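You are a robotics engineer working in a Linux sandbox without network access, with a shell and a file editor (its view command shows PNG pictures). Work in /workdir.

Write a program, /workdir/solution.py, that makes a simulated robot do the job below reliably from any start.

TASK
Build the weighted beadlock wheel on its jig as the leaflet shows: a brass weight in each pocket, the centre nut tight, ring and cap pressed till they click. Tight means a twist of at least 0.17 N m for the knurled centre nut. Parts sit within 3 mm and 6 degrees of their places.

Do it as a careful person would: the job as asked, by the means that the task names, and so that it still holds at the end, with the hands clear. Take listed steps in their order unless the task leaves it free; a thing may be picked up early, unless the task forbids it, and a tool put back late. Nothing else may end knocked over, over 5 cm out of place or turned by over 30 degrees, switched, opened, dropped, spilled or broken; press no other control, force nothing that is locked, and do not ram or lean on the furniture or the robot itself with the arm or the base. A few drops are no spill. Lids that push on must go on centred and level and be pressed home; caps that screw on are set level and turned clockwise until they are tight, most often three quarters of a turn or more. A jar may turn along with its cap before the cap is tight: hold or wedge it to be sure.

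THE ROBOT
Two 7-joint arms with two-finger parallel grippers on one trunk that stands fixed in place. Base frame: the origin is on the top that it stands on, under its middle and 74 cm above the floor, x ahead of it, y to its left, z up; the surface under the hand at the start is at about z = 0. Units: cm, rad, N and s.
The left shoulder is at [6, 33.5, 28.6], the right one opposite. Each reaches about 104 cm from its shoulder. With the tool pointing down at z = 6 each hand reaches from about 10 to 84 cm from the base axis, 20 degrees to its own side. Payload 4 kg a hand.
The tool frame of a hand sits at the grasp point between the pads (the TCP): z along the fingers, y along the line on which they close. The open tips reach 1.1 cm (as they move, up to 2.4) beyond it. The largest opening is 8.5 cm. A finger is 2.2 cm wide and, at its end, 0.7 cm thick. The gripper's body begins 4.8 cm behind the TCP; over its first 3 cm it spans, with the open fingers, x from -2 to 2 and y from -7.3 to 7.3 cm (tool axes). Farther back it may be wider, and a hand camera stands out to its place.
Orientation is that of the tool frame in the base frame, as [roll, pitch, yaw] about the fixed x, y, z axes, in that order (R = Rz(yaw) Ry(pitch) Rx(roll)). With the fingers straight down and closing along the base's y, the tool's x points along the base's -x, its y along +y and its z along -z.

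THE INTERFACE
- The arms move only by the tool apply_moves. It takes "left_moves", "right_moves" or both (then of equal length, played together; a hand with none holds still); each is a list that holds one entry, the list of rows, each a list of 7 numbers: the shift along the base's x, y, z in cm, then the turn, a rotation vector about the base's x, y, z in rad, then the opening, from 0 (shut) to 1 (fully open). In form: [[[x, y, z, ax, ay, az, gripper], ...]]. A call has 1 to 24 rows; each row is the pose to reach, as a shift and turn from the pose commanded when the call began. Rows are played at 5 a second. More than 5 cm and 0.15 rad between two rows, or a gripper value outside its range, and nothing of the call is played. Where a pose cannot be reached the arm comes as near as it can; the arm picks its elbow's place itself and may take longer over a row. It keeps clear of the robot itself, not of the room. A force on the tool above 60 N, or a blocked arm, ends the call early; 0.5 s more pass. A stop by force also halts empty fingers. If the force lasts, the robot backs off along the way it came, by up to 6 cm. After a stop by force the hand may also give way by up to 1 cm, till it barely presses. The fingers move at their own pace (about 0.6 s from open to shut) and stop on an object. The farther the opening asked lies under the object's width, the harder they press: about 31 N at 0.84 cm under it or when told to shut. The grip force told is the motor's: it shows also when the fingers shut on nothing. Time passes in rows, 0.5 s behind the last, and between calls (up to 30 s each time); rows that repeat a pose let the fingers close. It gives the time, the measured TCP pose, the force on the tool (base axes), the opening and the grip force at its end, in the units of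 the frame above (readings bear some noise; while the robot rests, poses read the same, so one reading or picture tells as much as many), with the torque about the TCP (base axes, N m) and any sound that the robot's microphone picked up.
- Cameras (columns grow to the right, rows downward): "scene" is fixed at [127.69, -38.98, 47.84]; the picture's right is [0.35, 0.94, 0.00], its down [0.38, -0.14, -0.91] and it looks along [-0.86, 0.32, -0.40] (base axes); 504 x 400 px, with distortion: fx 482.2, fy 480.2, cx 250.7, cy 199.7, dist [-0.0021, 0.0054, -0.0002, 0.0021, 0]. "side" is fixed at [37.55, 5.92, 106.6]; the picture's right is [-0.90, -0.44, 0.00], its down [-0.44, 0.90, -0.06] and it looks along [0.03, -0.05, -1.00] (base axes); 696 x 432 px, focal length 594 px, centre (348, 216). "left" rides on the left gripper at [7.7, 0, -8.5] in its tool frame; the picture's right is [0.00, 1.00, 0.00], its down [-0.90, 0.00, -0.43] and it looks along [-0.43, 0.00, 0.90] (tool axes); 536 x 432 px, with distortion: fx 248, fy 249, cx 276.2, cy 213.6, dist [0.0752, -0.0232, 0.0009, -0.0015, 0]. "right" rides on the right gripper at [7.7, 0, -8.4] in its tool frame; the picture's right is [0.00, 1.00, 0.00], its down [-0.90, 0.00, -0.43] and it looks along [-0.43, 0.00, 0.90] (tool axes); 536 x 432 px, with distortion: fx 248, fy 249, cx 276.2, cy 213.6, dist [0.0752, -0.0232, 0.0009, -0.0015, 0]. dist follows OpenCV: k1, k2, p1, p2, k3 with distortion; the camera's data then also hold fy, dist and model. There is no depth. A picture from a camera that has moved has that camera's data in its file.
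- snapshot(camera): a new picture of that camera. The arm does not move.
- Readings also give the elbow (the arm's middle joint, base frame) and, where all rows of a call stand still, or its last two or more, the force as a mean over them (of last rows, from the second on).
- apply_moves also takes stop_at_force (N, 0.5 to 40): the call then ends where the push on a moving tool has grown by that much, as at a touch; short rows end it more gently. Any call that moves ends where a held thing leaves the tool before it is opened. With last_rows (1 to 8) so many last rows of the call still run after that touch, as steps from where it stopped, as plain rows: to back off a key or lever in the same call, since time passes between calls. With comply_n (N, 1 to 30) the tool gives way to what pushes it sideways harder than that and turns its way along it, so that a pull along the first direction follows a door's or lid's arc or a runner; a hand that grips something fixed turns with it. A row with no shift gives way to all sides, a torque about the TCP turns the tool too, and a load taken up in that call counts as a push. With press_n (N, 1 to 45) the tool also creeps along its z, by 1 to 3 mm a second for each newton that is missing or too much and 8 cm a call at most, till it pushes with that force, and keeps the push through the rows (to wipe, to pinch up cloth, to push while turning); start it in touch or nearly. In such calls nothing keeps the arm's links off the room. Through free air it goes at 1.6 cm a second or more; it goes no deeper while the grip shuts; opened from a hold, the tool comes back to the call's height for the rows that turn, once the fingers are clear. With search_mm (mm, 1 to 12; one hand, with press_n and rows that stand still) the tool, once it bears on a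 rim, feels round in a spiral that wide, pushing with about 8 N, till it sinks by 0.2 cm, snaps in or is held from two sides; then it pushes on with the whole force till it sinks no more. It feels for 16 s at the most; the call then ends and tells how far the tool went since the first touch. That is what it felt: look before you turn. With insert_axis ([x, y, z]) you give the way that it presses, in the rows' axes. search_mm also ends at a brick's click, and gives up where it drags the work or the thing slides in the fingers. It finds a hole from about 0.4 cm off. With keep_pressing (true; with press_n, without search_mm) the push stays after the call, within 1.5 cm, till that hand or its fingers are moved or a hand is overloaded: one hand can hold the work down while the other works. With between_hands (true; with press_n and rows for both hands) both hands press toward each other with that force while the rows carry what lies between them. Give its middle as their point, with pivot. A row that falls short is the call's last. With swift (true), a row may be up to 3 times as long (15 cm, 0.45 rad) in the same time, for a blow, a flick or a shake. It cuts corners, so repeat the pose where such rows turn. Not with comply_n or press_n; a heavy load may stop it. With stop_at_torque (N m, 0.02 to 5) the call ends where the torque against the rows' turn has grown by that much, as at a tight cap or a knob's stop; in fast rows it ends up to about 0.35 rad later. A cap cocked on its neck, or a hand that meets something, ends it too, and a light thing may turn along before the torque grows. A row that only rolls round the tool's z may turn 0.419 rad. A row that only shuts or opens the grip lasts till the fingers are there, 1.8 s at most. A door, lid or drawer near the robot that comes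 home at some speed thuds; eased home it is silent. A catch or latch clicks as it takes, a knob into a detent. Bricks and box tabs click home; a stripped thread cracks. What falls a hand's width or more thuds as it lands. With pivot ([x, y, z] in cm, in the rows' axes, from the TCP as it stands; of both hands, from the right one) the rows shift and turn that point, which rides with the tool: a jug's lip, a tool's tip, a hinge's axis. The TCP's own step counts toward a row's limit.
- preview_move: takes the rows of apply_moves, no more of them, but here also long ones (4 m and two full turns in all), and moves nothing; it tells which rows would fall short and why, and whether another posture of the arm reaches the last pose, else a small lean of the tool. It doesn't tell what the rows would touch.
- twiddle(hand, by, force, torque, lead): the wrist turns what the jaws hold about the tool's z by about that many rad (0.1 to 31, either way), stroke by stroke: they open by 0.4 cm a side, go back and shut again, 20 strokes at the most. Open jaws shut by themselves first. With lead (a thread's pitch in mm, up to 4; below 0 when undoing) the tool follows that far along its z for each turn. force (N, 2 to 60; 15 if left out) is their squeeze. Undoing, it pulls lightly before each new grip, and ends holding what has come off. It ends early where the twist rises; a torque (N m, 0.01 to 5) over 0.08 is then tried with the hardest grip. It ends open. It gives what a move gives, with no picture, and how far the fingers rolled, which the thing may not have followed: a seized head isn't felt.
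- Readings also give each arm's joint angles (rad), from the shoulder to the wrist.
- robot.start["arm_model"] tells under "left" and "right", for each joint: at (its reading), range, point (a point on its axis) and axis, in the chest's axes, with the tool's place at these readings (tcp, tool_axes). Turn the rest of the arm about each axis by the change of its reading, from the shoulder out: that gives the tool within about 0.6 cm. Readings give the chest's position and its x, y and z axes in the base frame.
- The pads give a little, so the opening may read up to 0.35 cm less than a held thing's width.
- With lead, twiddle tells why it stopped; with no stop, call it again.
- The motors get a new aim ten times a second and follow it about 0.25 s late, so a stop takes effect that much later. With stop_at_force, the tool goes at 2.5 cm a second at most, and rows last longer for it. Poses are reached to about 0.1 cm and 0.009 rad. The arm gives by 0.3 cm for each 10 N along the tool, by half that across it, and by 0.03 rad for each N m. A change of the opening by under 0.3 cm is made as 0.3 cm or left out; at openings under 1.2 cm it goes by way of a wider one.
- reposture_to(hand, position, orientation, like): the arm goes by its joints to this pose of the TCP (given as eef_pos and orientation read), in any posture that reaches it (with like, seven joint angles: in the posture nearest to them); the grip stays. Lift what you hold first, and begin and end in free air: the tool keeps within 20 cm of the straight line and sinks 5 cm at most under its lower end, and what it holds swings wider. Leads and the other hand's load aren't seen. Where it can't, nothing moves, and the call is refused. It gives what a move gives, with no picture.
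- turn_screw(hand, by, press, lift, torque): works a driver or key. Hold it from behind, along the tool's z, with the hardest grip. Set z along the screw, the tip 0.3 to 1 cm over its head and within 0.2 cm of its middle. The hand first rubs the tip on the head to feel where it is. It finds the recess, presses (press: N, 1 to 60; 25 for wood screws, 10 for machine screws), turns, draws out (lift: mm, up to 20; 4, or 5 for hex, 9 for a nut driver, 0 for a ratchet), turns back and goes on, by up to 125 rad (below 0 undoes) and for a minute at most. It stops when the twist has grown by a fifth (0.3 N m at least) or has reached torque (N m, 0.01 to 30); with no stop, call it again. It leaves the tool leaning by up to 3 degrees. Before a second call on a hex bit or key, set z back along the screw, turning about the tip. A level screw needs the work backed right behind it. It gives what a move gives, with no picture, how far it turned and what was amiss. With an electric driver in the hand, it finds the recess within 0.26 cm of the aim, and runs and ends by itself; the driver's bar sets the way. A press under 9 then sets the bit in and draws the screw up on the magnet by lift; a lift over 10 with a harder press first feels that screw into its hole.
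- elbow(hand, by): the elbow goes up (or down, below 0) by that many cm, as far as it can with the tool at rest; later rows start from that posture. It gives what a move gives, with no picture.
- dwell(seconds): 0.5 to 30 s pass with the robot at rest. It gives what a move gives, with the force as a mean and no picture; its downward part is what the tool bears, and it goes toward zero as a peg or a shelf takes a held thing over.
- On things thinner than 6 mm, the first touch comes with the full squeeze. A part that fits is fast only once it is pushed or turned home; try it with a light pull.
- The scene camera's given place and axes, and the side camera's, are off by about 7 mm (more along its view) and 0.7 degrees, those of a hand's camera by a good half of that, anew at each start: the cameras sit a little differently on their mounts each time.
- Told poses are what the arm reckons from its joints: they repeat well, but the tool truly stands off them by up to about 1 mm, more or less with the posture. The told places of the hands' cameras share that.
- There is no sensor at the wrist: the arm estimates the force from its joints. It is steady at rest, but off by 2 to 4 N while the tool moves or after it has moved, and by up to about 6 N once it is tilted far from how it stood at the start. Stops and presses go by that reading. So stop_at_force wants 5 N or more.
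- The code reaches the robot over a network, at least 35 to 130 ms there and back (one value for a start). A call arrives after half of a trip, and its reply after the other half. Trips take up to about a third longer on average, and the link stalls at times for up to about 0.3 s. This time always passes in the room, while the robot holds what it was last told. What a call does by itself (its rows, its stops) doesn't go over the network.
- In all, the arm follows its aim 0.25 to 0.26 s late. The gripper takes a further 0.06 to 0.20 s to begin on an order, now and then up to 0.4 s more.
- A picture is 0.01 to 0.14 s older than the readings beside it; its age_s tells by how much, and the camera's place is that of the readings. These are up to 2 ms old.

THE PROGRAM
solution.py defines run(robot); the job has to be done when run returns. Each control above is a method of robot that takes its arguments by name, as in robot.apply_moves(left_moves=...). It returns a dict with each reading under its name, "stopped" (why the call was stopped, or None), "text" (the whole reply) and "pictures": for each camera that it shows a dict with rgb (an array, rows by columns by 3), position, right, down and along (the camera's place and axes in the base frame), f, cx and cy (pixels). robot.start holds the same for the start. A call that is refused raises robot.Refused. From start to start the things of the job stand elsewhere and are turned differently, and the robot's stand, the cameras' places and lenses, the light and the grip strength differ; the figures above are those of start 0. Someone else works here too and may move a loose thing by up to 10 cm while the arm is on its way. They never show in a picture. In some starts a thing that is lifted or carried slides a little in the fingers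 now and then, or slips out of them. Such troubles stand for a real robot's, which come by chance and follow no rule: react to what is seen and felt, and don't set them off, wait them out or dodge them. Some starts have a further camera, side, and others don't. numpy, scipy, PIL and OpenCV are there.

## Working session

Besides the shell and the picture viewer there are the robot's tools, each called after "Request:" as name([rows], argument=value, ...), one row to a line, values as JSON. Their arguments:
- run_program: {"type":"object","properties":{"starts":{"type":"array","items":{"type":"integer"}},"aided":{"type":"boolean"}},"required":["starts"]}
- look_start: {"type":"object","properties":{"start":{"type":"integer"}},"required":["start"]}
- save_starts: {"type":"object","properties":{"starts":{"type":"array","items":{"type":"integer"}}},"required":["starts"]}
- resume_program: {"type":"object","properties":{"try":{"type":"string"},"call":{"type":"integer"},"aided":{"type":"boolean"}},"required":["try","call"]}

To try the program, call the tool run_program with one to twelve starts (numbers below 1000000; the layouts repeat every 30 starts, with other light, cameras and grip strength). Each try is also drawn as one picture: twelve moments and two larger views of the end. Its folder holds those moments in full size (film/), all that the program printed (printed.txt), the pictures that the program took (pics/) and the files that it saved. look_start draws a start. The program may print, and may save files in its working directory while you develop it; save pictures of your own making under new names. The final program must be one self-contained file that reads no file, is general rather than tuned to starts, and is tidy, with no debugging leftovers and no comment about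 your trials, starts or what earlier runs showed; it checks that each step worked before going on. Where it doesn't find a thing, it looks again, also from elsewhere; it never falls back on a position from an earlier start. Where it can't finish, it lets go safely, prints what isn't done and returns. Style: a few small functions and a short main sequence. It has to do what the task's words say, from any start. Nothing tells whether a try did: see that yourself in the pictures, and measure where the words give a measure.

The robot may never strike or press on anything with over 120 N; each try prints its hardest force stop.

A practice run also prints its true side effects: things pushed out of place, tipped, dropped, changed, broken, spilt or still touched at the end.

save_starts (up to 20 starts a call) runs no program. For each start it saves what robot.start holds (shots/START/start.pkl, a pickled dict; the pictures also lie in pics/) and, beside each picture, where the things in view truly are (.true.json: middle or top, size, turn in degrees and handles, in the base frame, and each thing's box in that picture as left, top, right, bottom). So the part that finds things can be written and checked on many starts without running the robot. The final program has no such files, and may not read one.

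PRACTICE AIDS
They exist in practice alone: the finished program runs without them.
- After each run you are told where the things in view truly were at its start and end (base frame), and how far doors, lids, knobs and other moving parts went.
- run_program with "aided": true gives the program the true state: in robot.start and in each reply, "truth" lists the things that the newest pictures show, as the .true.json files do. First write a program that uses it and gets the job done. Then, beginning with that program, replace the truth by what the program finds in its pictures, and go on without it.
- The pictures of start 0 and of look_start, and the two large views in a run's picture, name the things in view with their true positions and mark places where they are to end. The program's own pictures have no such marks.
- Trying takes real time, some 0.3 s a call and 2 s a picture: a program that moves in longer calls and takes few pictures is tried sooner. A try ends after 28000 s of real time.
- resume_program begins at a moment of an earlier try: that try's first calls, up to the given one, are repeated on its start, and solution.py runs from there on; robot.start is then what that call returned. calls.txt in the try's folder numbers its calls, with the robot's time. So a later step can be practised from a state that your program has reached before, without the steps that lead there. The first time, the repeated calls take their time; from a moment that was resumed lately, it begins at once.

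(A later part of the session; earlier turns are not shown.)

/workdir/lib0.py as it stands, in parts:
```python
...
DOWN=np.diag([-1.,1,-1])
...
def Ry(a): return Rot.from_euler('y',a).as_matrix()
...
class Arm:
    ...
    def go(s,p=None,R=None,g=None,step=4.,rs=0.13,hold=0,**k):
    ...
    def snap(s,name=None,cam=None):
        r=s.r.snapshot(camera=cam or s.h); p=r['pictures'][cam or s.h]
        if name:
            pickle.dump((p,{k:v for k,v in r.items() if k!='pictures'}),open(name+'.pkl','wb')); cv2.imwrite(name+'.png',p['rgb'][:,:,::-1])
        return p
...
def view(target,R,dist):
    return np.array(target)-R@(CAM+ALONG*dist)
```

```bash
cd /workdir; ls runs/004_start4 runs/004_start4/*/; cat runs/004_start4/calls.txt | head -8; cd runs/004_start4; python3 -c "
import cv2,numpy as np,glob
import os
d=os.path.dirname(glob.glob('**/leaf_all.png',recursive=True)[0]) or '.'
cv2.imwrite('/workdir/pics/a.png',cv2.resize(cv2.imread(d+'/leaf_all.png'),None,fx=2.5,fy=2.5,interpolation=cv2.INTER_CUBIC))
cv2.imwrite('/workdir/pics/m.png',np.vstack([np.hstack([cv2.imread(d+f'/leaf_{j}{i}.png') for i in range(4)]) for j in range(3)]))
"
```

```text
runs/004_start4:
calls.txt
film
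film.png
leaf_00.pkl
leaf_00.png
leaf_01.pkl
leaf_01.png
leaf_02.pkl
leaf_02.png
leaf_03.pkl
leaf_03.png
leaf_10.pkl
leaf_10.png
leaf_11.pkl
leaf_11.png
leaf_12.pkl
leaf_12.png
leaf_13.pkl
leaf_13.png
leaf_20.pkl
leaf_20.png
leaf_21.pkl
leaf_21.png
leaf_22.pkl
leaf_22.png
leaf_23.pkl
leaf_23.png
leaf_all.pkl
leaf_all.png
pics
printed.txt
solution.py

runs/004_start4/film/:
00_0s.png
01_6s.png
02_6s.png
03_11s.png
04_11s.png
05_17s.png
06_17s.png
07_22s.png
08_22s.png
09_27s.png
10_27s.png
11_27s.png

runs/004_start4/pics/:
000_left.json
000_left.png
000_right.json
000_right.png
000_scene.json
000_scene.png
000_side.json
000_side.png
003_right.json
003_right.png
006_right.json
006_right.png
008_right.json
008_right.png
010_right.json
010_right.png
012_right.json
012_right.png
015_right.json
015_right.png
017_right.json
017_right.png
020_right.json
020_right.png
022_right.json
022_right.png
024_right.json
024_right.png
026_right.json
026_right.png
029_right.json
029_right.png
031_right.json
031_right.png
1 2.5 s apply_moves
2 4.2 s apply_moves
3 4.2 s snapshot
4 6.1 s apply_moves
5 6.2 s snapshot
6 8.2 s apply_moves
7 8.3 s snapshot
8 9.7 s apply_moves
```

View /workdir/pics/m.png

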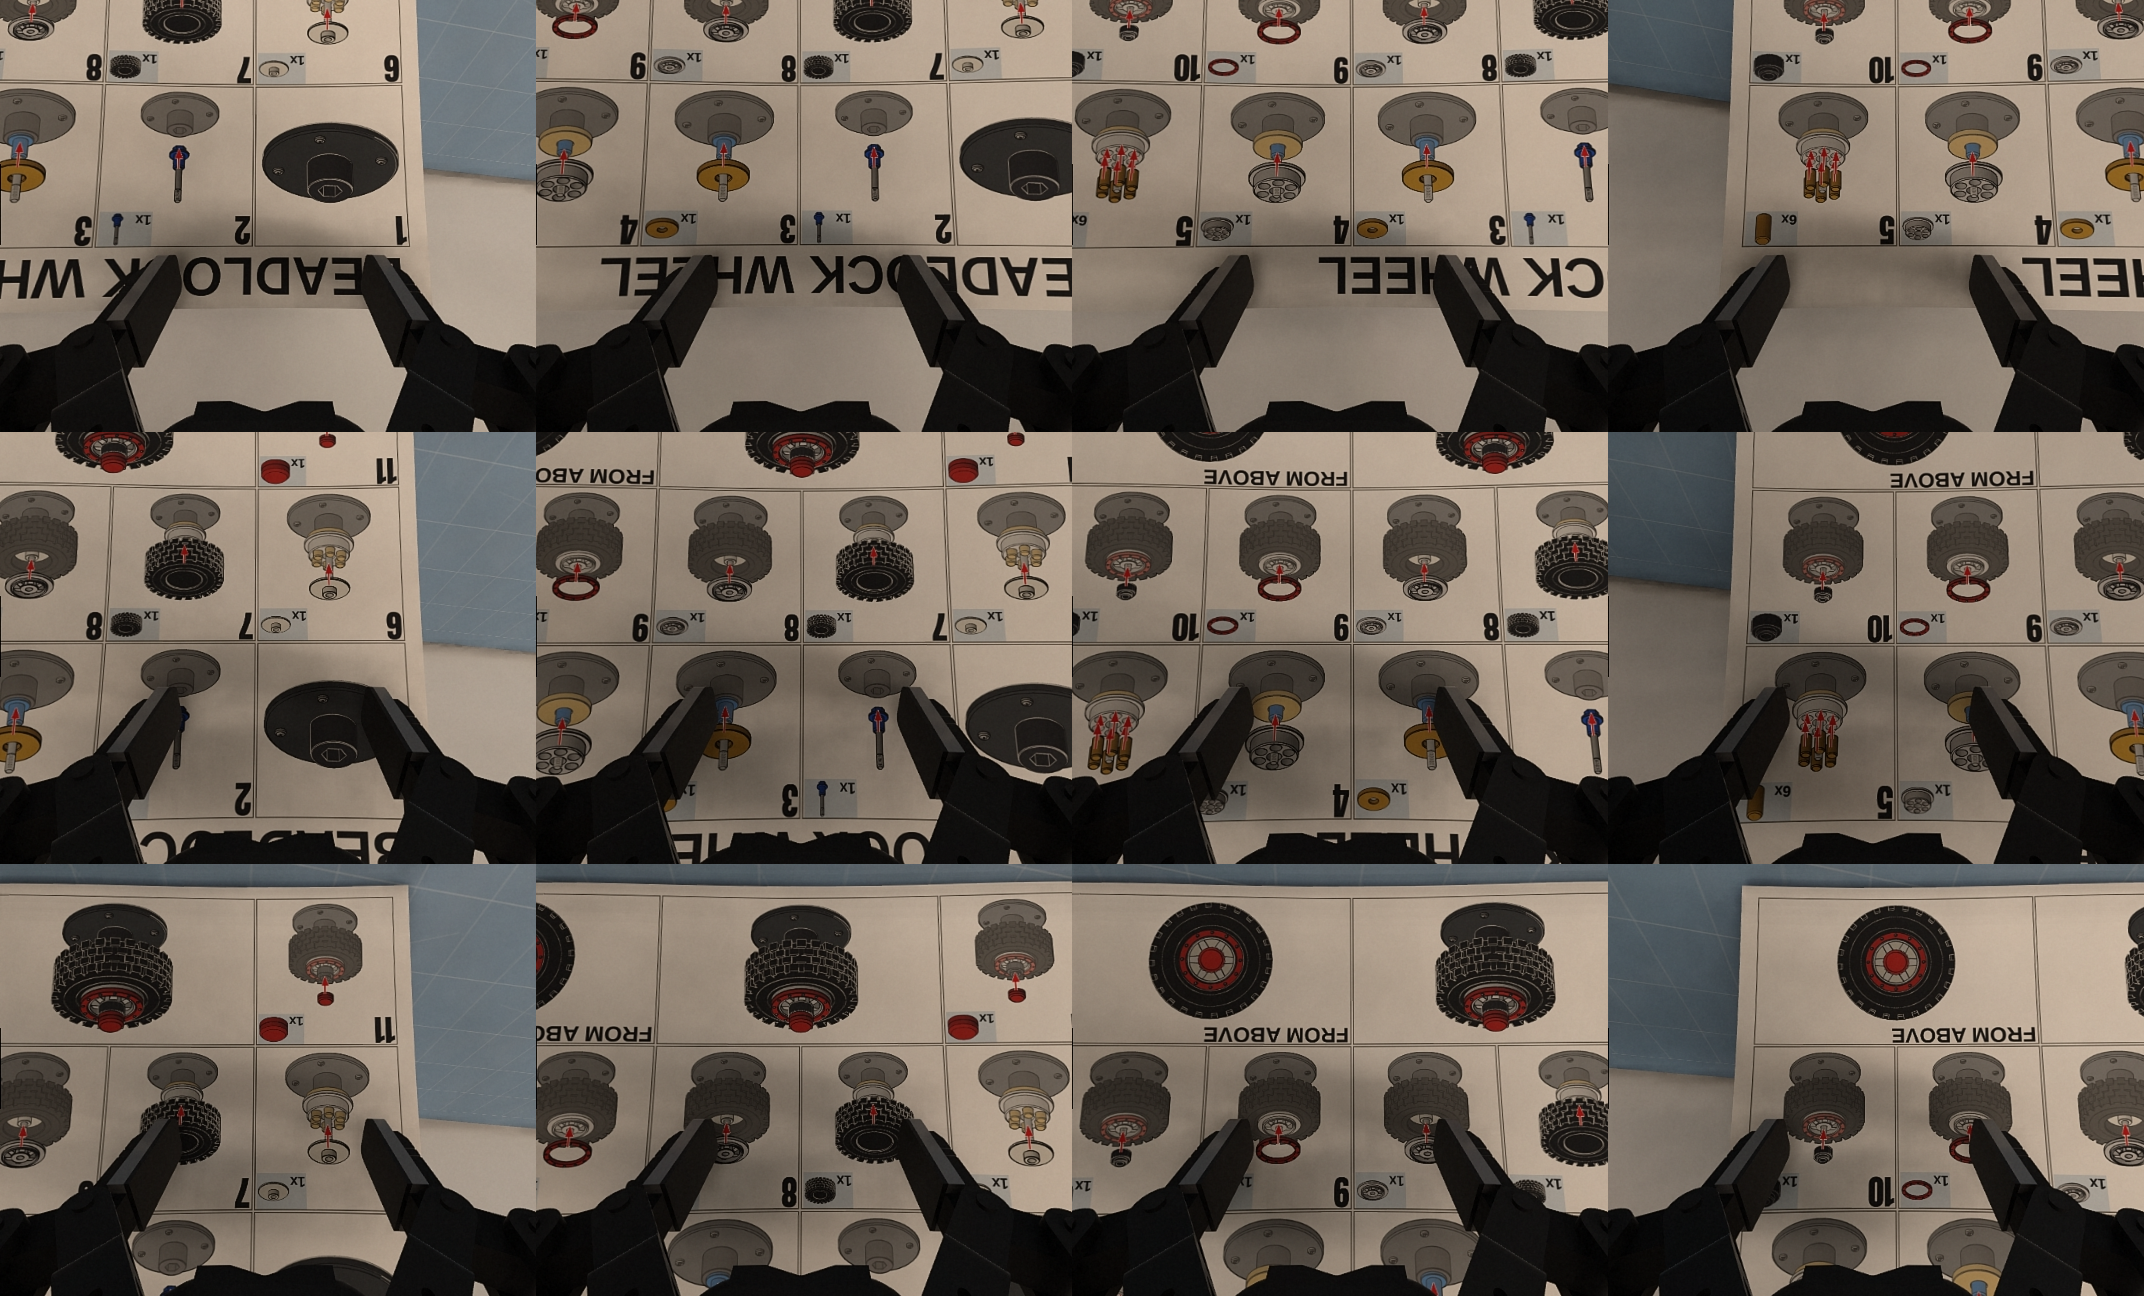

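```bash
cd /workdir/runs/004_start4; python3 -c "
import cv2,numpy as np,glob
def c(n,x0,y0,x1,y1):
    im=cv2.imread(n+'.png')[y0:y1,x0:x1][::-1,::-1]
    im=np.clip((im/255.)**0.7*300,0,255).astype(np.uint8)
    return cv2.resize(im,(500,540),interpolation=cv2.INTER_LANCZOS4)
r1=[c('leaf_00',256,85,406,247),c('leaf_00',105,85,255,247),c('leaf_01',113,85,263,247),c('leaf_02',130,85,280,247)]
r2=[c('leaf_03',135,85,285,247),c('leaf_10',255,55,400,212),c('leaf_11',268,55,413,212),c('leaf_11',122,55,267,212)]
r3=[c('leaf_12',135,55,280,212),c('leaf_13',143,55,288,212),c('leaf_21',192,25,337,182),c('leaf_22',67,25,212,182)]
cv2.imwrite('/workdir/pics/m.png',np.vstack([np.hstack(r) for r in (r1,r2,r3)]))
"
cd /workdir
cat > ex2.py <<'E'
def run(robot):
    L=Arm(robot,'left'); A=Arm(robot,'right')
    T={t['name']:t for t in robot.start['truth']}
    L.go([30,45,35])
    items=[('jig',[29,-4.5,2])]+[(n.split()[-1] if 'rim' not in n else n.split()[-2],T[n]['centre']) for n in T if n not in('leaflet','trail tyre')]
    for n,c in items:
        c=np.array(c,float)
        if n=='weight': c=np.array([40.3,-8.3,1.1])
        z={'jig':10.5,'hub':10.5}.get(n,c[2]+3.5)
        A.go([A.p[0],A.p[1],14],DOWN,1)
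        A.go([c[0]+2,c[1],14]); A.go([c[0]+2,c[1],z]); A.snap(n+'_a')
        A.go([c[0]+2,c[1],14])
        R=Ry(0.44)@DOWN
        A.go(view(c,R,14),R); A.snap(n+'_b')
E
cat lib0.py ex2.py > solution.py
```

```text
(no output)
```

View /workdir/pics/m.png

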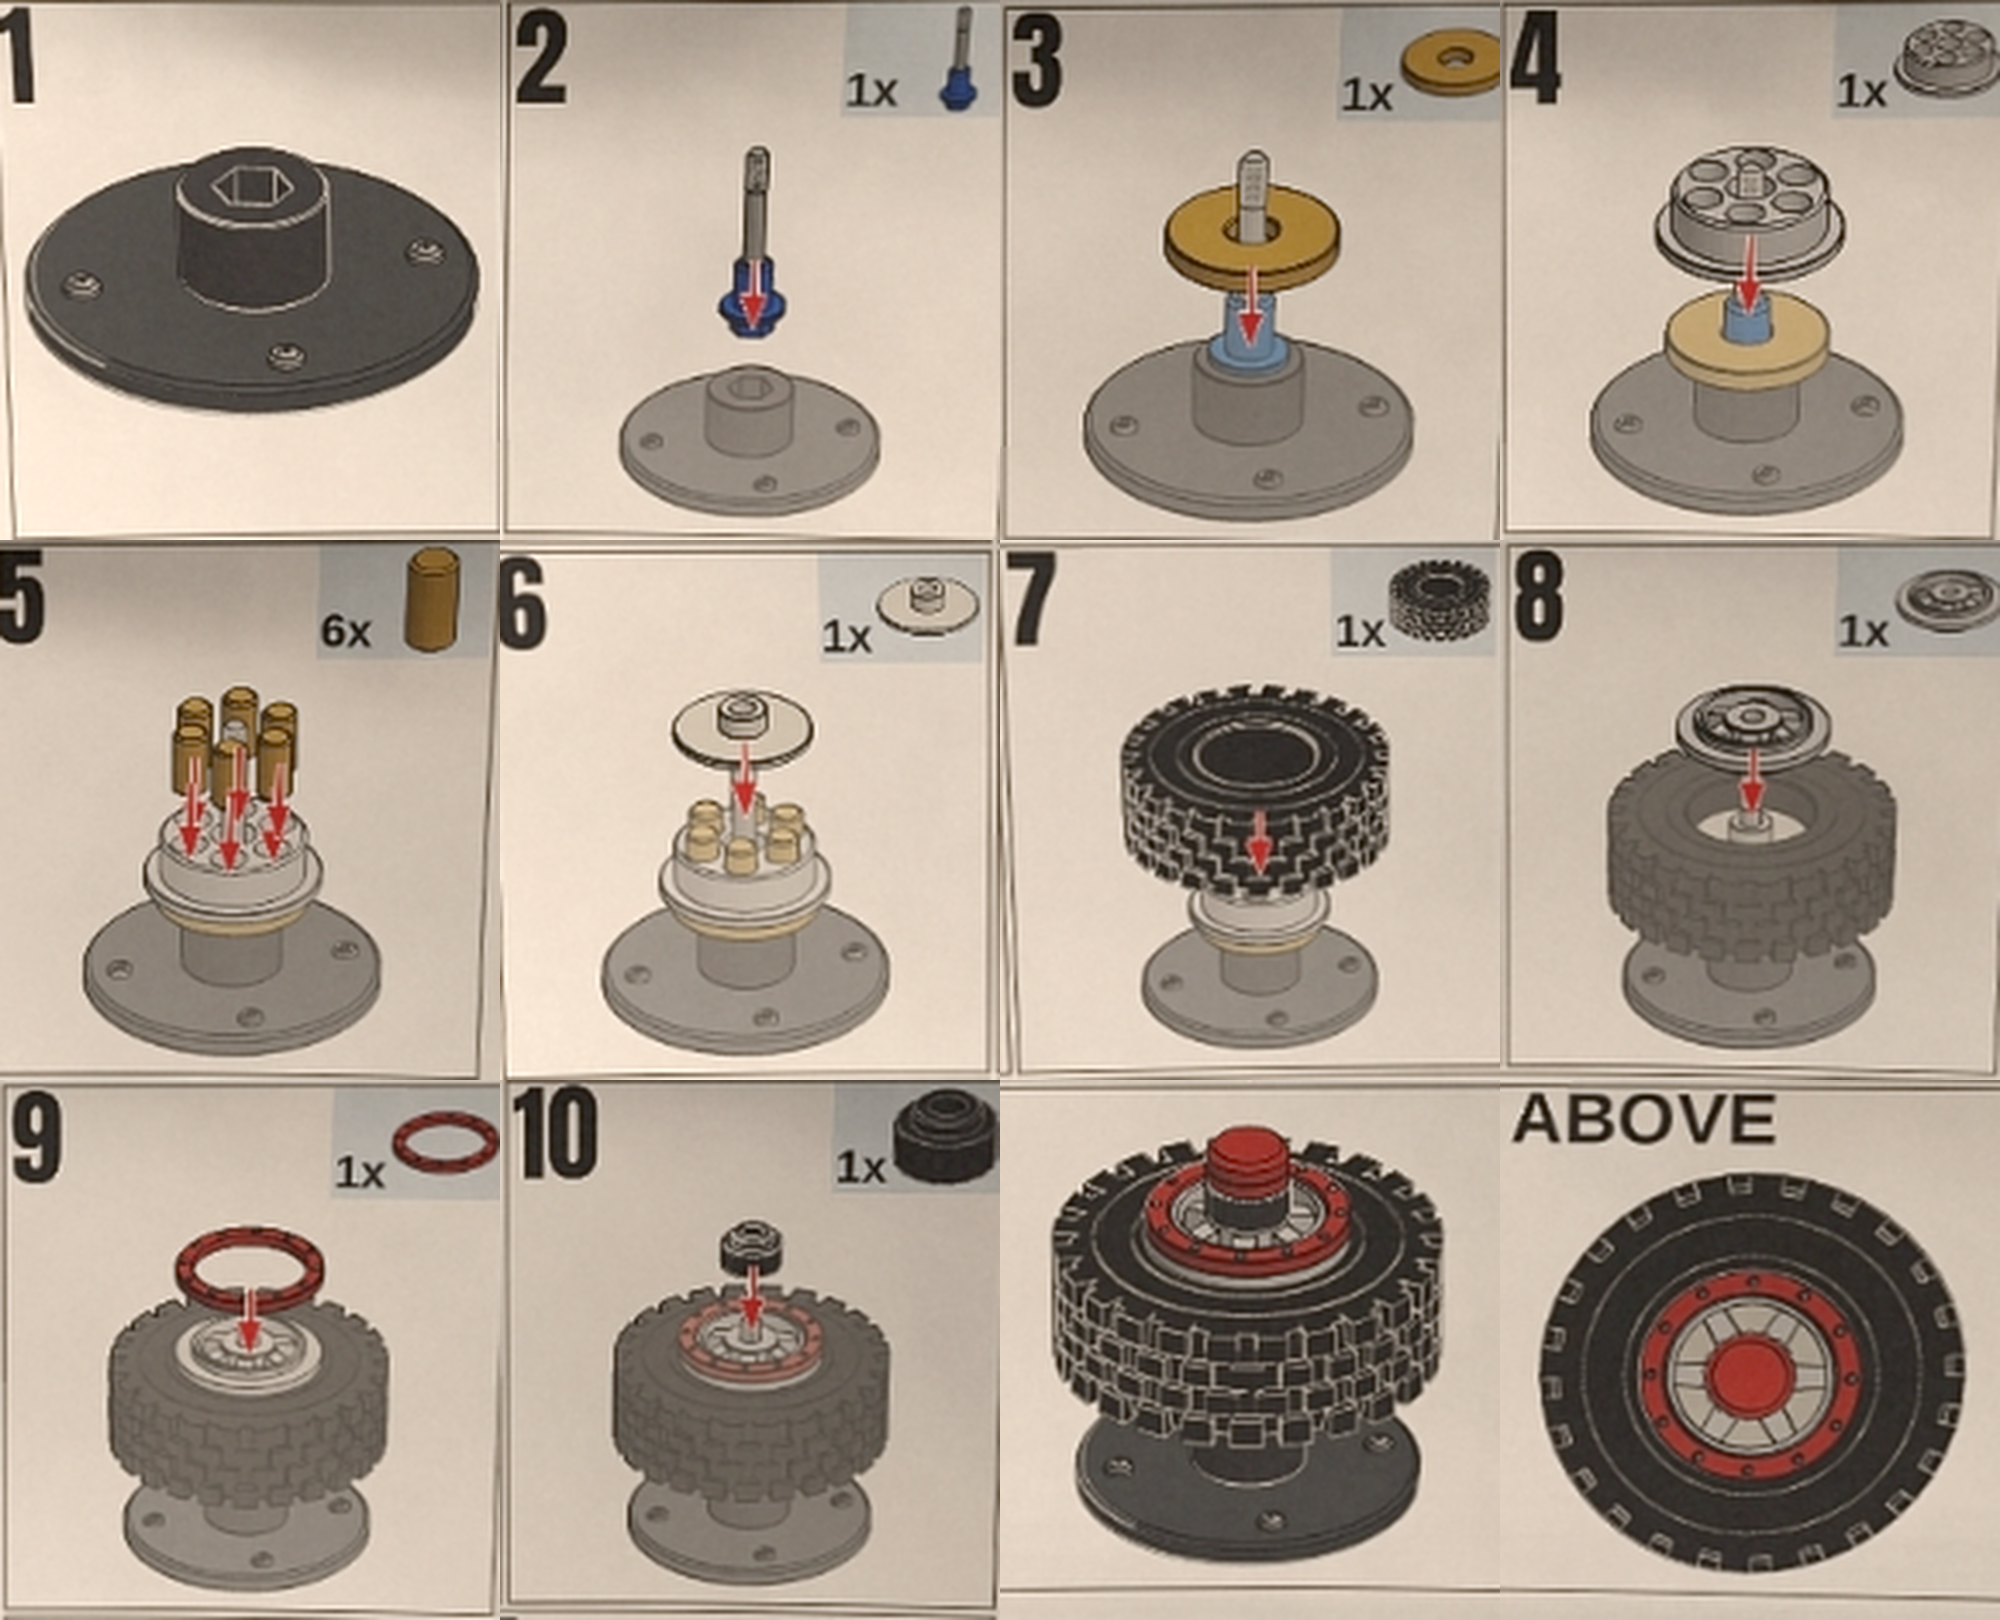

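```bash
cd /workdir; cat > cam.py <<'E'
import numpy as np, cv2, pickle
def proj(p,X):
    X=np.asarray(X,float)-p['position']
    z=X@p['along']; x=X@p['right']/z; y=X@p['down']/z
    k1,k2,p1,p2,k3=p.get('dist',np.zeros(5))
    r2=x*x+y*y; s=1+k1*r2+k2*r2*r2+k3*r2**3
    xd=x*s+2*p1*x*y+p2*(r2+2*x*x); yd=y*s+p1*(r2+2*y*y)+2*p2*x*y
    uv=np.stack([p['f']*xd+p['cx'],p.get('fy',p['f'])*yd+p['cy']],-1)
    uv[(z<=0.5)|(r2>2.6)]=-1000
    return uv
def ortho(p,x0,x1,y0,y1,z,res):
    xs=np.arange(x1,x0,-res); ys=np.arange(y1,y0,-res)
    X,Y=np.meshgrid(xs,ys,indexing='ij')
    uv=proj(p,np.stack([X,Y,np.full_like(X,z)],-1)).astype(np.float32)
    return cv2.remap(p['rgb'],uv[...,0],uv[...,1],cv2.INTER_CUBIC)
E
python3 -c "
from cam import *
ims=[]
for s in range(30):
    d=pickle.load(open(f'shots/{s}/start.pkl','rb'))
    im=ortho(d['pictures']['side'],-5,90,-62,62,0,0.2)[:,:,::-1].copy()
    cv2.putText(im,str(s),(5,25),0,1,(0,255,255),2)
    ims.append(im)
cv2.imwrite('pics/m.png',np.vstack([np.hstack(ims[i*3:i*3+3]) for i in range(3)]))
cv2.imwrite('pics/m2.png',np.vstack([np.hstack(ims[9+i*3:9+i*3+3]) for i in range(3)]))
"
```

```text
(no output)
```

View /workdir/pics/m.png

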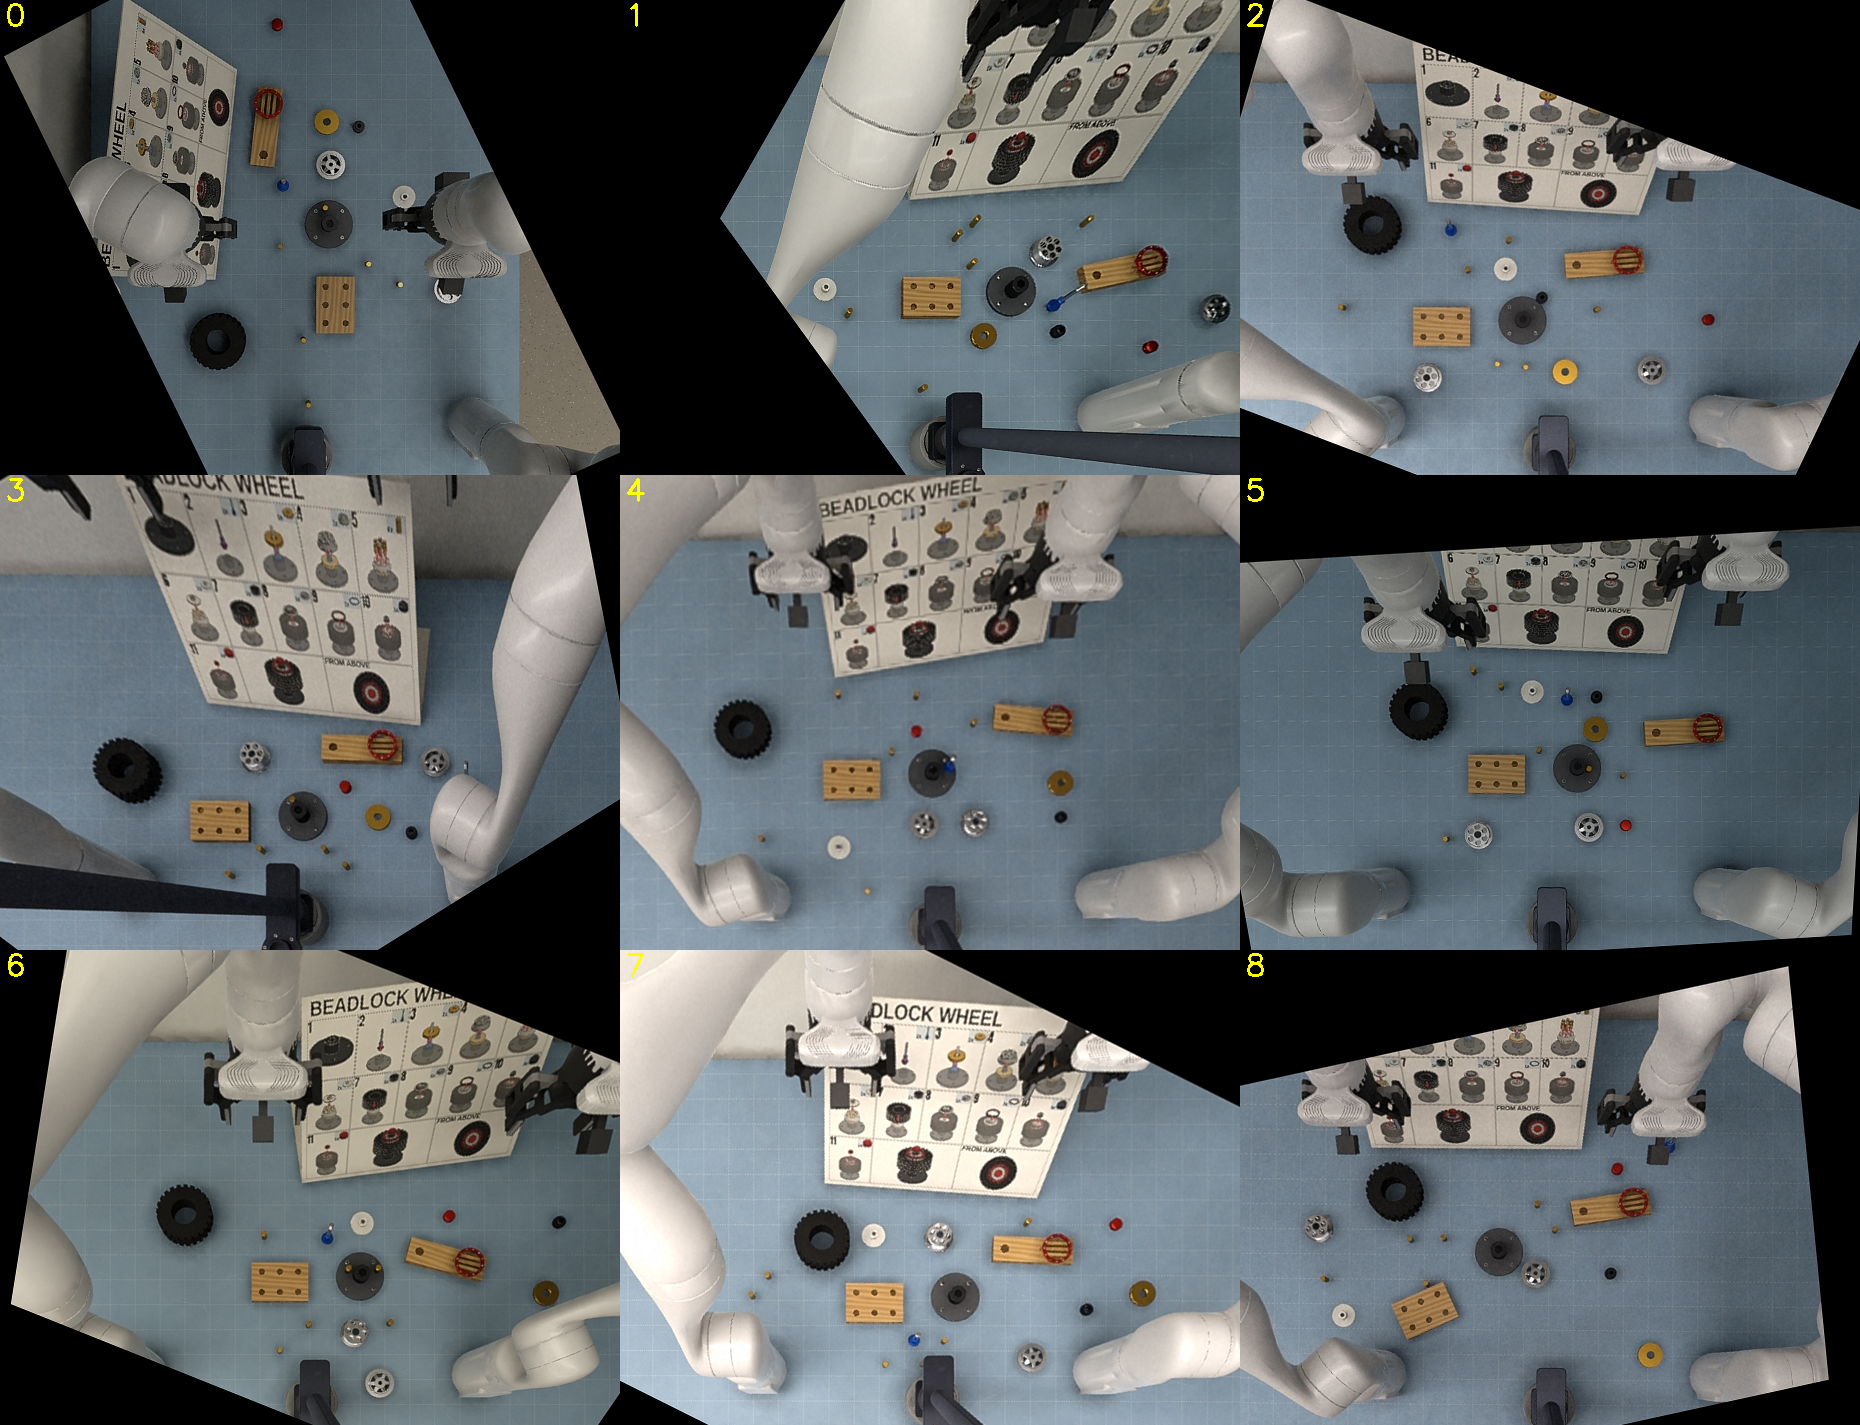

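```bash
cd /workdir
cat > ex2.py <<'E'
def run(robot):
    L=Arm(robot,'left'); Rr=Arm(robot,'right')
    T={t['name']:t for t in robot.start['truth']}
    L.go([30,50,35]); 
    items=[('jig',[29.8,10.6,2])]+[(n.split()[-1] if 'rim' not in n else n.split()[-2],T[n]['centre']) for n in T if n not in('leaflet','ring rest')]
    items.sort(key=lambda t:t[1][1])
    A=Rr
    for n,c in items:
        c=np.array(c,float)
        if n=='weight': c=np.array([34.9,-1.1,1.1])
        if c[1]>20 and A is Rr:
            A.go([30,-30,30],DOWN); A=L
        z={'jig':6,'hub':8,'tyre':8}.get(n,c[2]+4)
        A.go([A.p[0],A.p[1],15],DOWN,1)
        A.go([c[0]+1.5,c[1],15]); A.go([c[0]+1.5,c[1],z]); A.snap(n+'_a')
        A.go([c[0]+1.5,c[1],15])
        R=Ry(0.44)@DOWN
        A.go(view(c,R,15 if n in('hub','tyre') else 14),R); A.snap(n+'_b')
E
cat lib0.py ex2.py > solution.py; grep -o '"name": "[a-z ]*rest"' shots/8/pics/*.true.json
```

```text
shots/8/pics/000_left.true.json:"name": "ring rest"
shots/8/pics/000_right.true.json:"name": "ring rest"
shots/8/pics/000_scene.true.json:"name": "ring rest"
shots/8/pics/000_side.true.json:"name": "ring rest"
```

Request:
run_program(starts=[8], aided=true)

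```text
start 8: the program ran to its end; ended at 88 s after 79 calls; force stops 0; side effects: none; picture: runs/005_start8/film.png
truly, at the start (base frame, cm): hex hub middle [51.6, -23.8, 3.9], turned -70.0 degrees; brass disc middle [10.1, -20.4, 0.4], turned 51.0 degrees; inner rim middle [35.0, 46.1, 0.9], turned -71.0 degrees; trail tyre middle [41.9, 30.5, 1.9], turned -87.0 degrees; retaining plate middle [17.6, 41.0, 0.6], turned 40.0 degrees; spoked outer rim middle [26.2, 2.7, 0.6], turned -153.0 degrees; brass weight middle [24.7, 44.5, 1.1], turned 66.0 degrees; brass weight middle [39.9, 2.4, 1.1], turned -12.0 degrees; brass weight middle [32.7, 27.6, 1.1], turned -114.0 degrees; brass weight middle [34.9, -1.1, 1.1], turned -173.0 degrees; brass weight middle [23.9, 24.3, 1.1], turned -147.0 degrees; brass weight middle [33.0, 20.9, 1.1], turned 91.0 degrees; beadlock ring middle [40.1, -16.4, 2.5], turned -81.0 degrees; knurled centre nut middle [26.4, -12.3, 0.8], turned 160.0 degrees; hub cap middle [47.4, -13.6, 0.6], turned 32.0 degrees; ring rest middle [39.4, -12.3, 1.1], turned -81.0 degrees
truly, at the end (base frame, cm): hex hub middle [51.6, -23.8, 3.9], turned -70.0 degrees; brass disc middle [10.1, -20.4, 0.4], turned 51.0 degrees; inner rim middle [35.0, 46.1, 0.9], turned -71.0 degrees; trail tyre middle [41.9, 30.5, 1.9], turned -87.0 degrees; retaining plate middle [17.6, 41.0, 0.6], turned 40.0 degrees; spoked outer rim middle [26.2, 2.7, 0.6], turned -153.0 degrees; brass weight middle [24.7, 44.5, 1.1], turned 66.0 degrees; brass weight middle [39.9, 2.4, 1.1], turned -12.0 degrees; brass weight middle [32.7, 27.6, 1.1], turned -114.0 degrees; brass weight middle [34.9, -1.1, 1.1], turned -173.0 degrees; brass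 weight middle [23.9, 24.3, 1.1], turned -147.0 degrees; brass weight middle [33.0, 20.9, 1.1], turned 91.0 degrees; beadlock ring middle [40.1, -16.4, 2.5], turned -81.0 degrees; knurled centre nut middle [26.4, -12.3, 0.8], turned 160.0 degrees; hub cap middle [47.4, -13.6, 0.6], turned 32.0 degrees; weight block middle [18.6, 24.6, 0.6], turned -65.0 degrees
```

```bash
cd /workdir/runs/005_start8; python3 -c "
import cv2,numpy as np,glob
def c(n):
    im=cv2.imread(n+'.png')
    x0,y0=(276-110,213-110) if n[-1]=='b' else (276-110,213-110)
    im=im[y0:y0+220,x0:x0+220]
    im=np.clip((im/255.)**0.75*255,0,255).astype(np.uint8)
    im=cv2.resize(im,(400,400),interpolation=cv2.INTER_LANCZOS4)
    cv2.putText(im,n,(5,20),0,0.7,(0,255,255),2)
    return im
N='jig hub disc inner weight plate tyre outer ring nut'.split()
rows=[np.hstack([c(n+s) for n in N[i:i+5]]) for i in (0,5) for s in ('_a','_b')]
cv2.imwrite('/workdir/pics/m.png',np.vstack(rows))
"
```

```text
(no output)
```

View /workdir/pics/m.png

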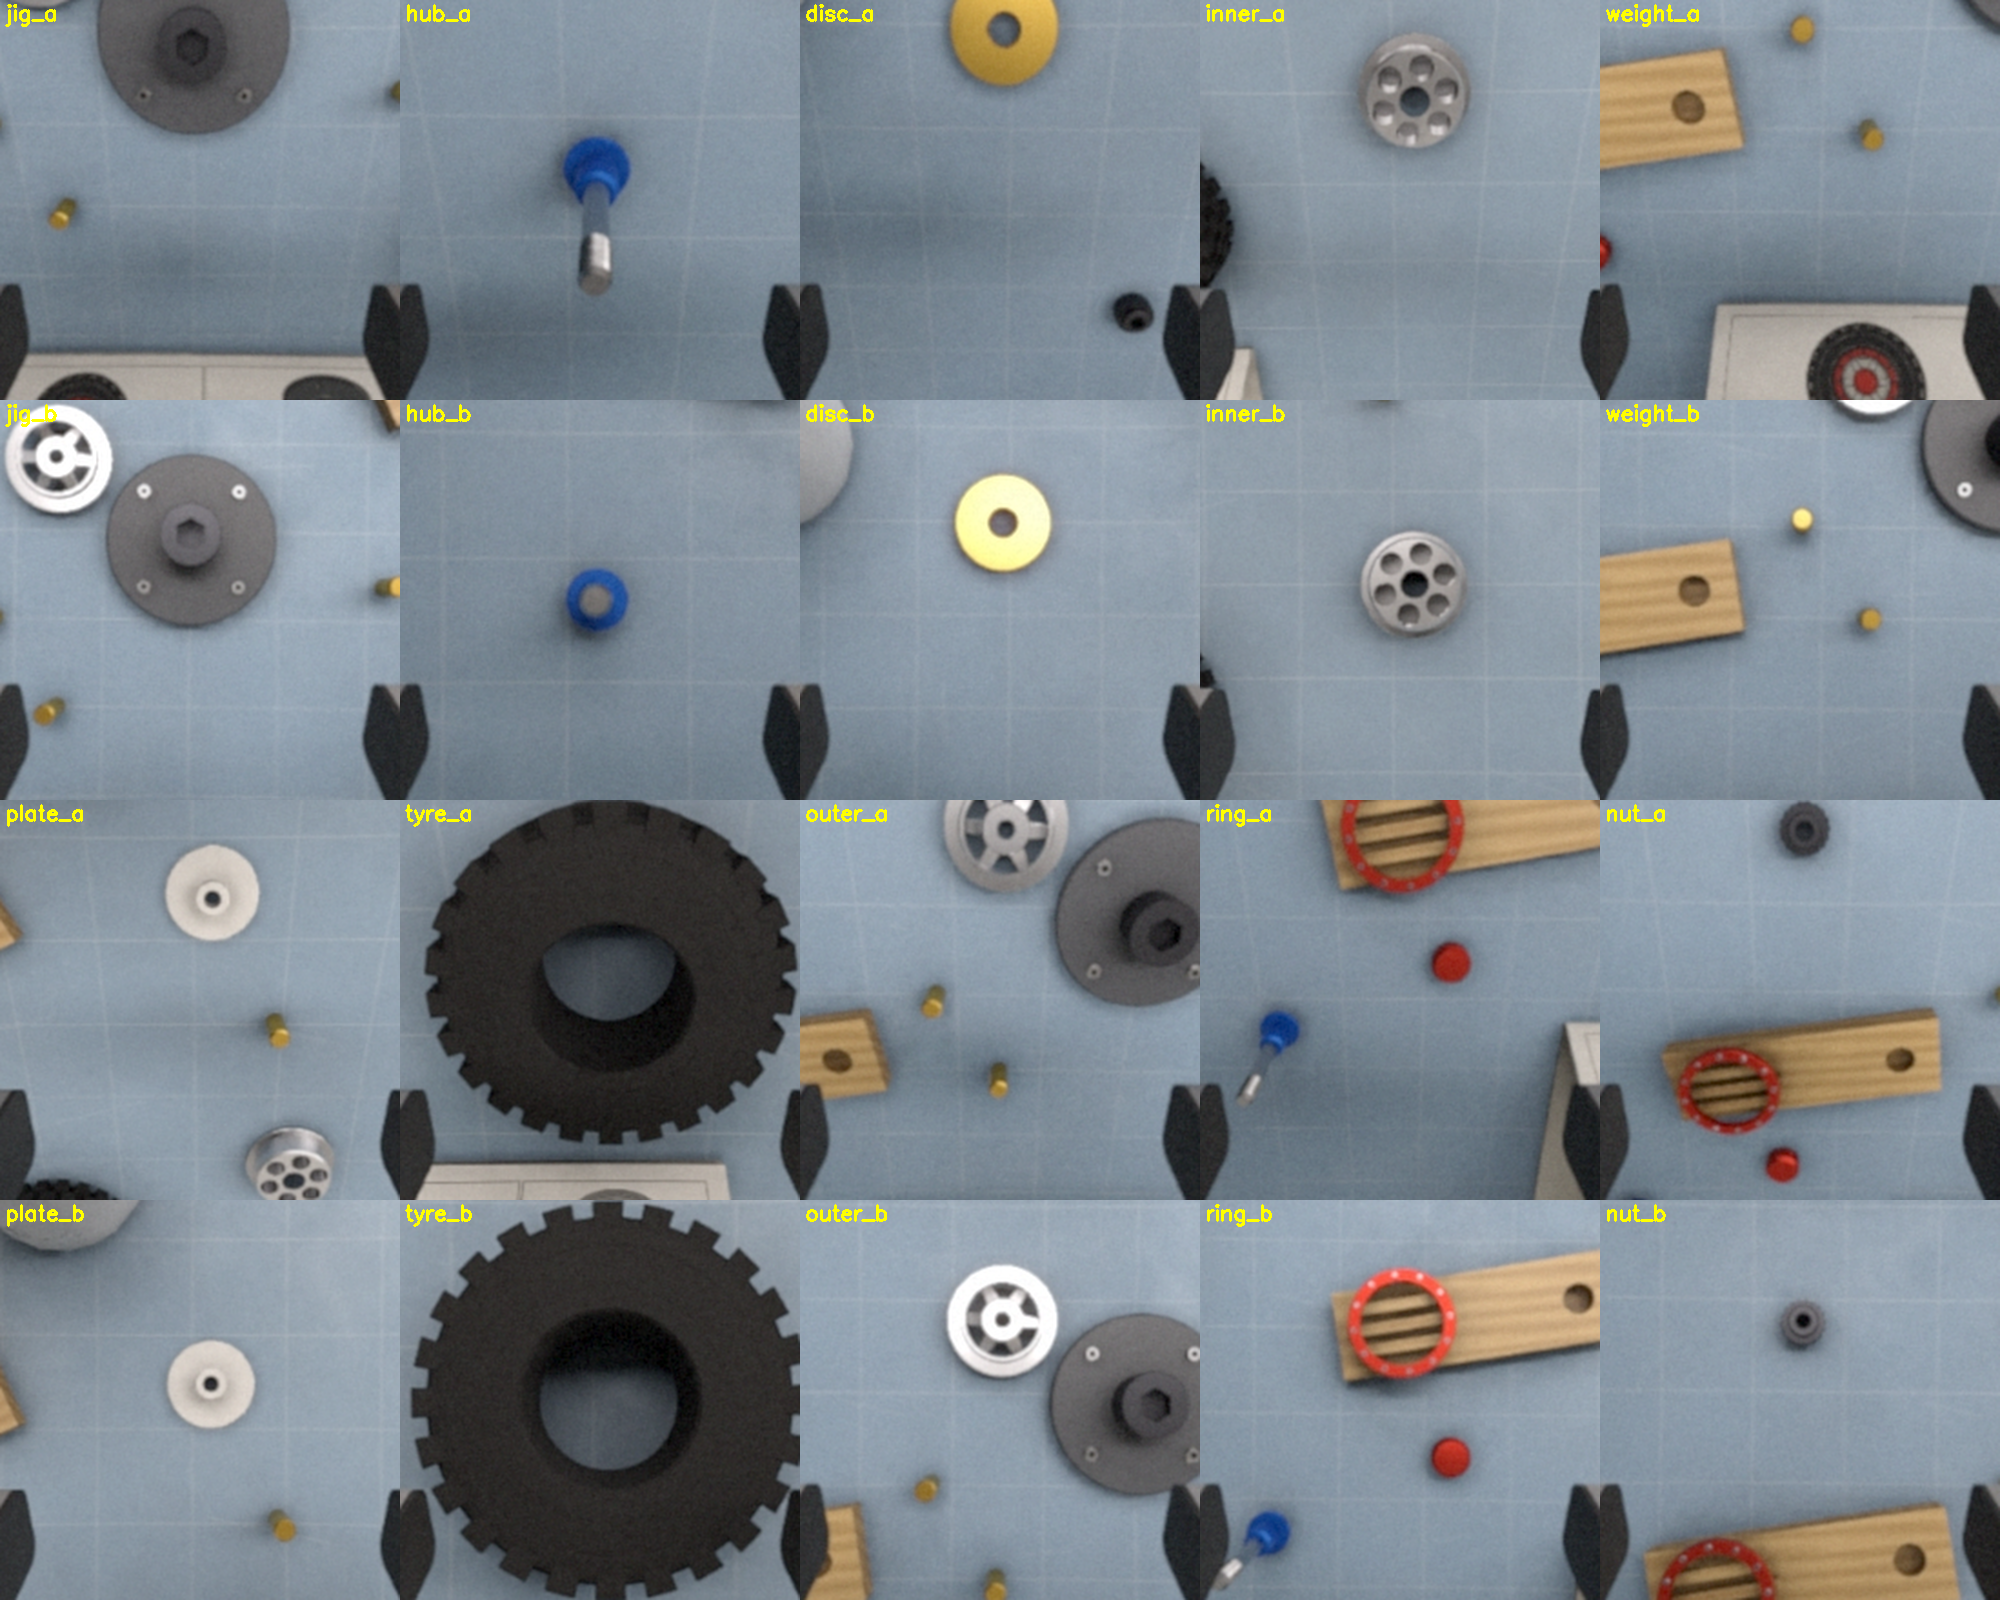

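```bash
cd /workdir/runs/005_start8; cat printed.txt | head; cat calls.txt | head -20; python3 -c "
import pickle
for n in 'hub disc ring cap nut weight outer jig tyre plate inner'.split():
  for s in '_a','_b':
    p,r=pickle.load(open(n+s+'.pkl','rb'))
    h='left' if n in('tyre','plate','inner') else 'right'
    print(n+s,r[h+'_eef_pos'],r[h+'_orientation'],p['position'],r[h+'_joint angles'])
print(r['text'])
"
```

```text
1 2.1 s apply_moves
2 3.2 s apply_moves
3 4.6 s apply_moves
4 5.5 s apply_moves
5 5.6 s snapshot
6 6.6 s apply_moves
7 8.1 s apply_moves
8 8.1 s snapshot
9 9.5 s apply_moves
10 14.0 s apply_moves
11 14.9 s apply_moves
12 15.0 s snapshot
13 16.4 s apply_moves
14 17.9 s apply_moves
15 17.9 s snapshot
16 19.5 s apply_moves
17 21.8 s apply_moves
18 22.9 s apply_moves
19 23.0 s snapshot
20 24.1 s apply_movesTraceback (most recent call last):
  File "<string>", line 7, in <module>
    print(n+s,r[h+'_eef_pos'],r[h+'_orientation'],p['position'],r[h+'_joint angles'])
              ~^^^^^^^^^^^^^^
KeyError: 'right_eef_pos'
```

```bash
cd /workdir/runs/005_start8; python3 -c "
import pickle
for n in 'hub disc ring cap nut weight outer jig tyre plate inner'.split():
  for s in '_a','_b':
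    p,r=pickle.load(open(n+s+'.pkl','rb'))
    print(n+s,p['position'],p['along'])
print(r)
"
```

```text
hub_a [ 45.4  -23.82  16.49] [ 4.303e-01  6.000e-04 -9.027e-01]
hub_b [ 51.57 -23.81  18.91] [ 1.7e-03  8.0e-04 -1.0e+00]
disc_a [  8.03 -20.59  23.54] [ 0.4229 -0.0048 -0.9062]
disc_b [ 14.14 -20.59  24.94] [ 3.0e-04 -3.4e-03 -1.0e+00]
ring_a [ 37.99 -16.53  25.56] [ 0.4267 -0.0043 -0.9044]
ring_b [ 44.13 -16.46  27.02] [-0.0014 -0.0065 -1.    ]
cap_a [ 45.27 -13.7   23.59] [ 0.4247 -0.0084 -0.9053]
cap_b [ 51.44 -13.76  25.15] [-0.0027 -0.0051 -1.    ]
nut_a [ 24.31 -12.45  23.92] [ 0.4231 -0.0066 -0.9061]
nut_b [ 30.45 -12.51  25.34] [-0.0022 -0.0035 -1.    ]
weight_a [32.8  -1.3  24.16] [ 0.4254 -0.0012 -0.905 ]
weight_b [38.94 -1.18 25.62] [-2.0e-04 -7.3e-03 -1.0e+00]
outer_a [24.13  2.53 23.74] [ 0.4245 -0.0068 -0.9055]
outer_b [30.24  2.51 25.22] [ 0.0022 -0.0023 -1.    ]
jig_a [27.68 10.45 25.09] [ 0.4267 -0.0082 -0.9044]
jig_b [33.92 10.43 26.54] [-0.0035 -0.0014 -1.    ]
tyre_a [35.59 30.45 16.58] [ 4.303e-01  6.000e-04 -9.027e-01]
tyre_b [41.73 30.51 16.94] [ 0.0046 -0.0034 -1.    ]
plate_a [12.19 40.65 23.62] [ 4.299e-01 -7.000e-04 -9.029e-01]
plate_b [18.32 40.68 25.11] [ 3.9e-03  1.0e-04 -1.0e+00]
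inner_a [29.55 45.74 23.92] [ 0.4315 -0.0012 -0.9022]
inner_b [35.79 45.75 25.33] [-0.0011 -0.0032 -1.    ]
{'stopped': None, 'text': 'taken', 'taken': '', 'truth': [{'name': 'hex hub', 'centre': [51.6, -23.8, 3.9], 'size': [2.4, 2.4, 7.8], 'yaw': -70.0, 'tilt': 0, 'foot_top_z': [0.0, 7.8]}, {'name': 'brass disc', 'centre': [10.1, -20.4, 0.4], 'size': [5.0, 5.0, 0.7], 'yaw': 51.0, 'tilt': 0, 'foot_top_z': [0.0, 0.7]}, {'name': 'inner rim', 'centre': [35.0, 46.1, 0.9], 'size': [5.7, 5.7, 1.8], 'yaw': -71.0, 'tilt': 0, 'foot_top_z': [0.0, 1.8]}, {'name': 'trail tyre', 'centre': [41.9, 30.5, 1.9], 'size': [10.8, 10.8, 3.8], 'yaw': -87.0, 'tilt': 0, 'foot_top_z': [0.0, 3.8]}, {'name': 'retaining plate', 'centre': [17.6, 41.0, 0.6], 'size': [4.6, 4.6, 1.1], 'yaw': 40.0, 'tilt': 0, 'foot_top_z': [0.0, 1.1]}, {'name': 'spoked outer rim', 'centre': [26.2, 2.7, 0.6], 'size': [5.7, 5.7, 1.2], 'yaw': -153.0, 'tilt': 0, 'foot_top_z': [0.0, 1.3]}, {'name': 'brass weight', 'centre': [24.7, 44.5, 1.1], 'size': [1.1, 1.1, 2.2], 'yaw': 66.0, 'tilt': 0, 'foot_top_z': [0.0, 2.2]}, {'name': 'brass weight', 'centre': [39.9, 2.4, 1.1], 'size': [1.1, 1.1, 2.2], 'yaw': -12.0, 'tilt': 0, 'foot_top_z': [0.0, 2.2]}, {'name': 'brass weight', 'centre': [32.7, 27.6, 1.1], 'size': [1.1, 1.1, 2.2], 'yaw': -114.0, 'tilt': 0, 'foot_top_z': [0.0, 2.2]}, {'name': 'brass weight', 'centre': [34.9, -1.1, 1.1], 'size': [1.1, 1.1, 2.2], 'yaw': -173.0, 'tilt': 0, 'foot_top_z': [0.0, 2.2]}, {'name': 'brass weight', 'centre': [23.9, 24.3, 1.1], 'size': [1.1, 1.1, 2.2], 'yaw': -147.0, 'tilt': 0, 'foot_top_z': [0.0, 2.2]}, {'name': 'brass weight', 'centre': [33.0, 20.9, 1.1], 'size': [1.1, 1.1, 2.2], 'yaw': 91.0, 'tilt': 0, 'foot_top_z': [0.0, 2.2]}, {'name': 'beadlock ring', 'centre': [40.1, -16.4, 2.5], 'size': [5.7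, 5.7, 0.5], 'yaw': -81.0, 'tilt': 0, 'foot_top_z': [2.2, 2.7]}, {'name': 'knurled centre nut', 'centre': [26.4, -12.3, 0.8], 'size': [2.4, 2.4, 1.5], 'yaw': 160.0, 'tilt': 0, 'foot_top_z': [0.0, 1.5]}, {'name': 'hub cap', 'centre': [47.4, -13.6, 0.6], 'size': [2.3, 2.3, 1.1], 'yaw': 32.0, 'tilt': 0, 'foot_top_z': [0.0, 1.1]}, {'name': 'weight block', 'centre': [18.6, 24.6, 0.6], 'size': [11.2, 7.6, 1.2], 'yaw': -65.0, 'tilt': 0, 'foot_top_z': [0.0, 1.2]}]}
```

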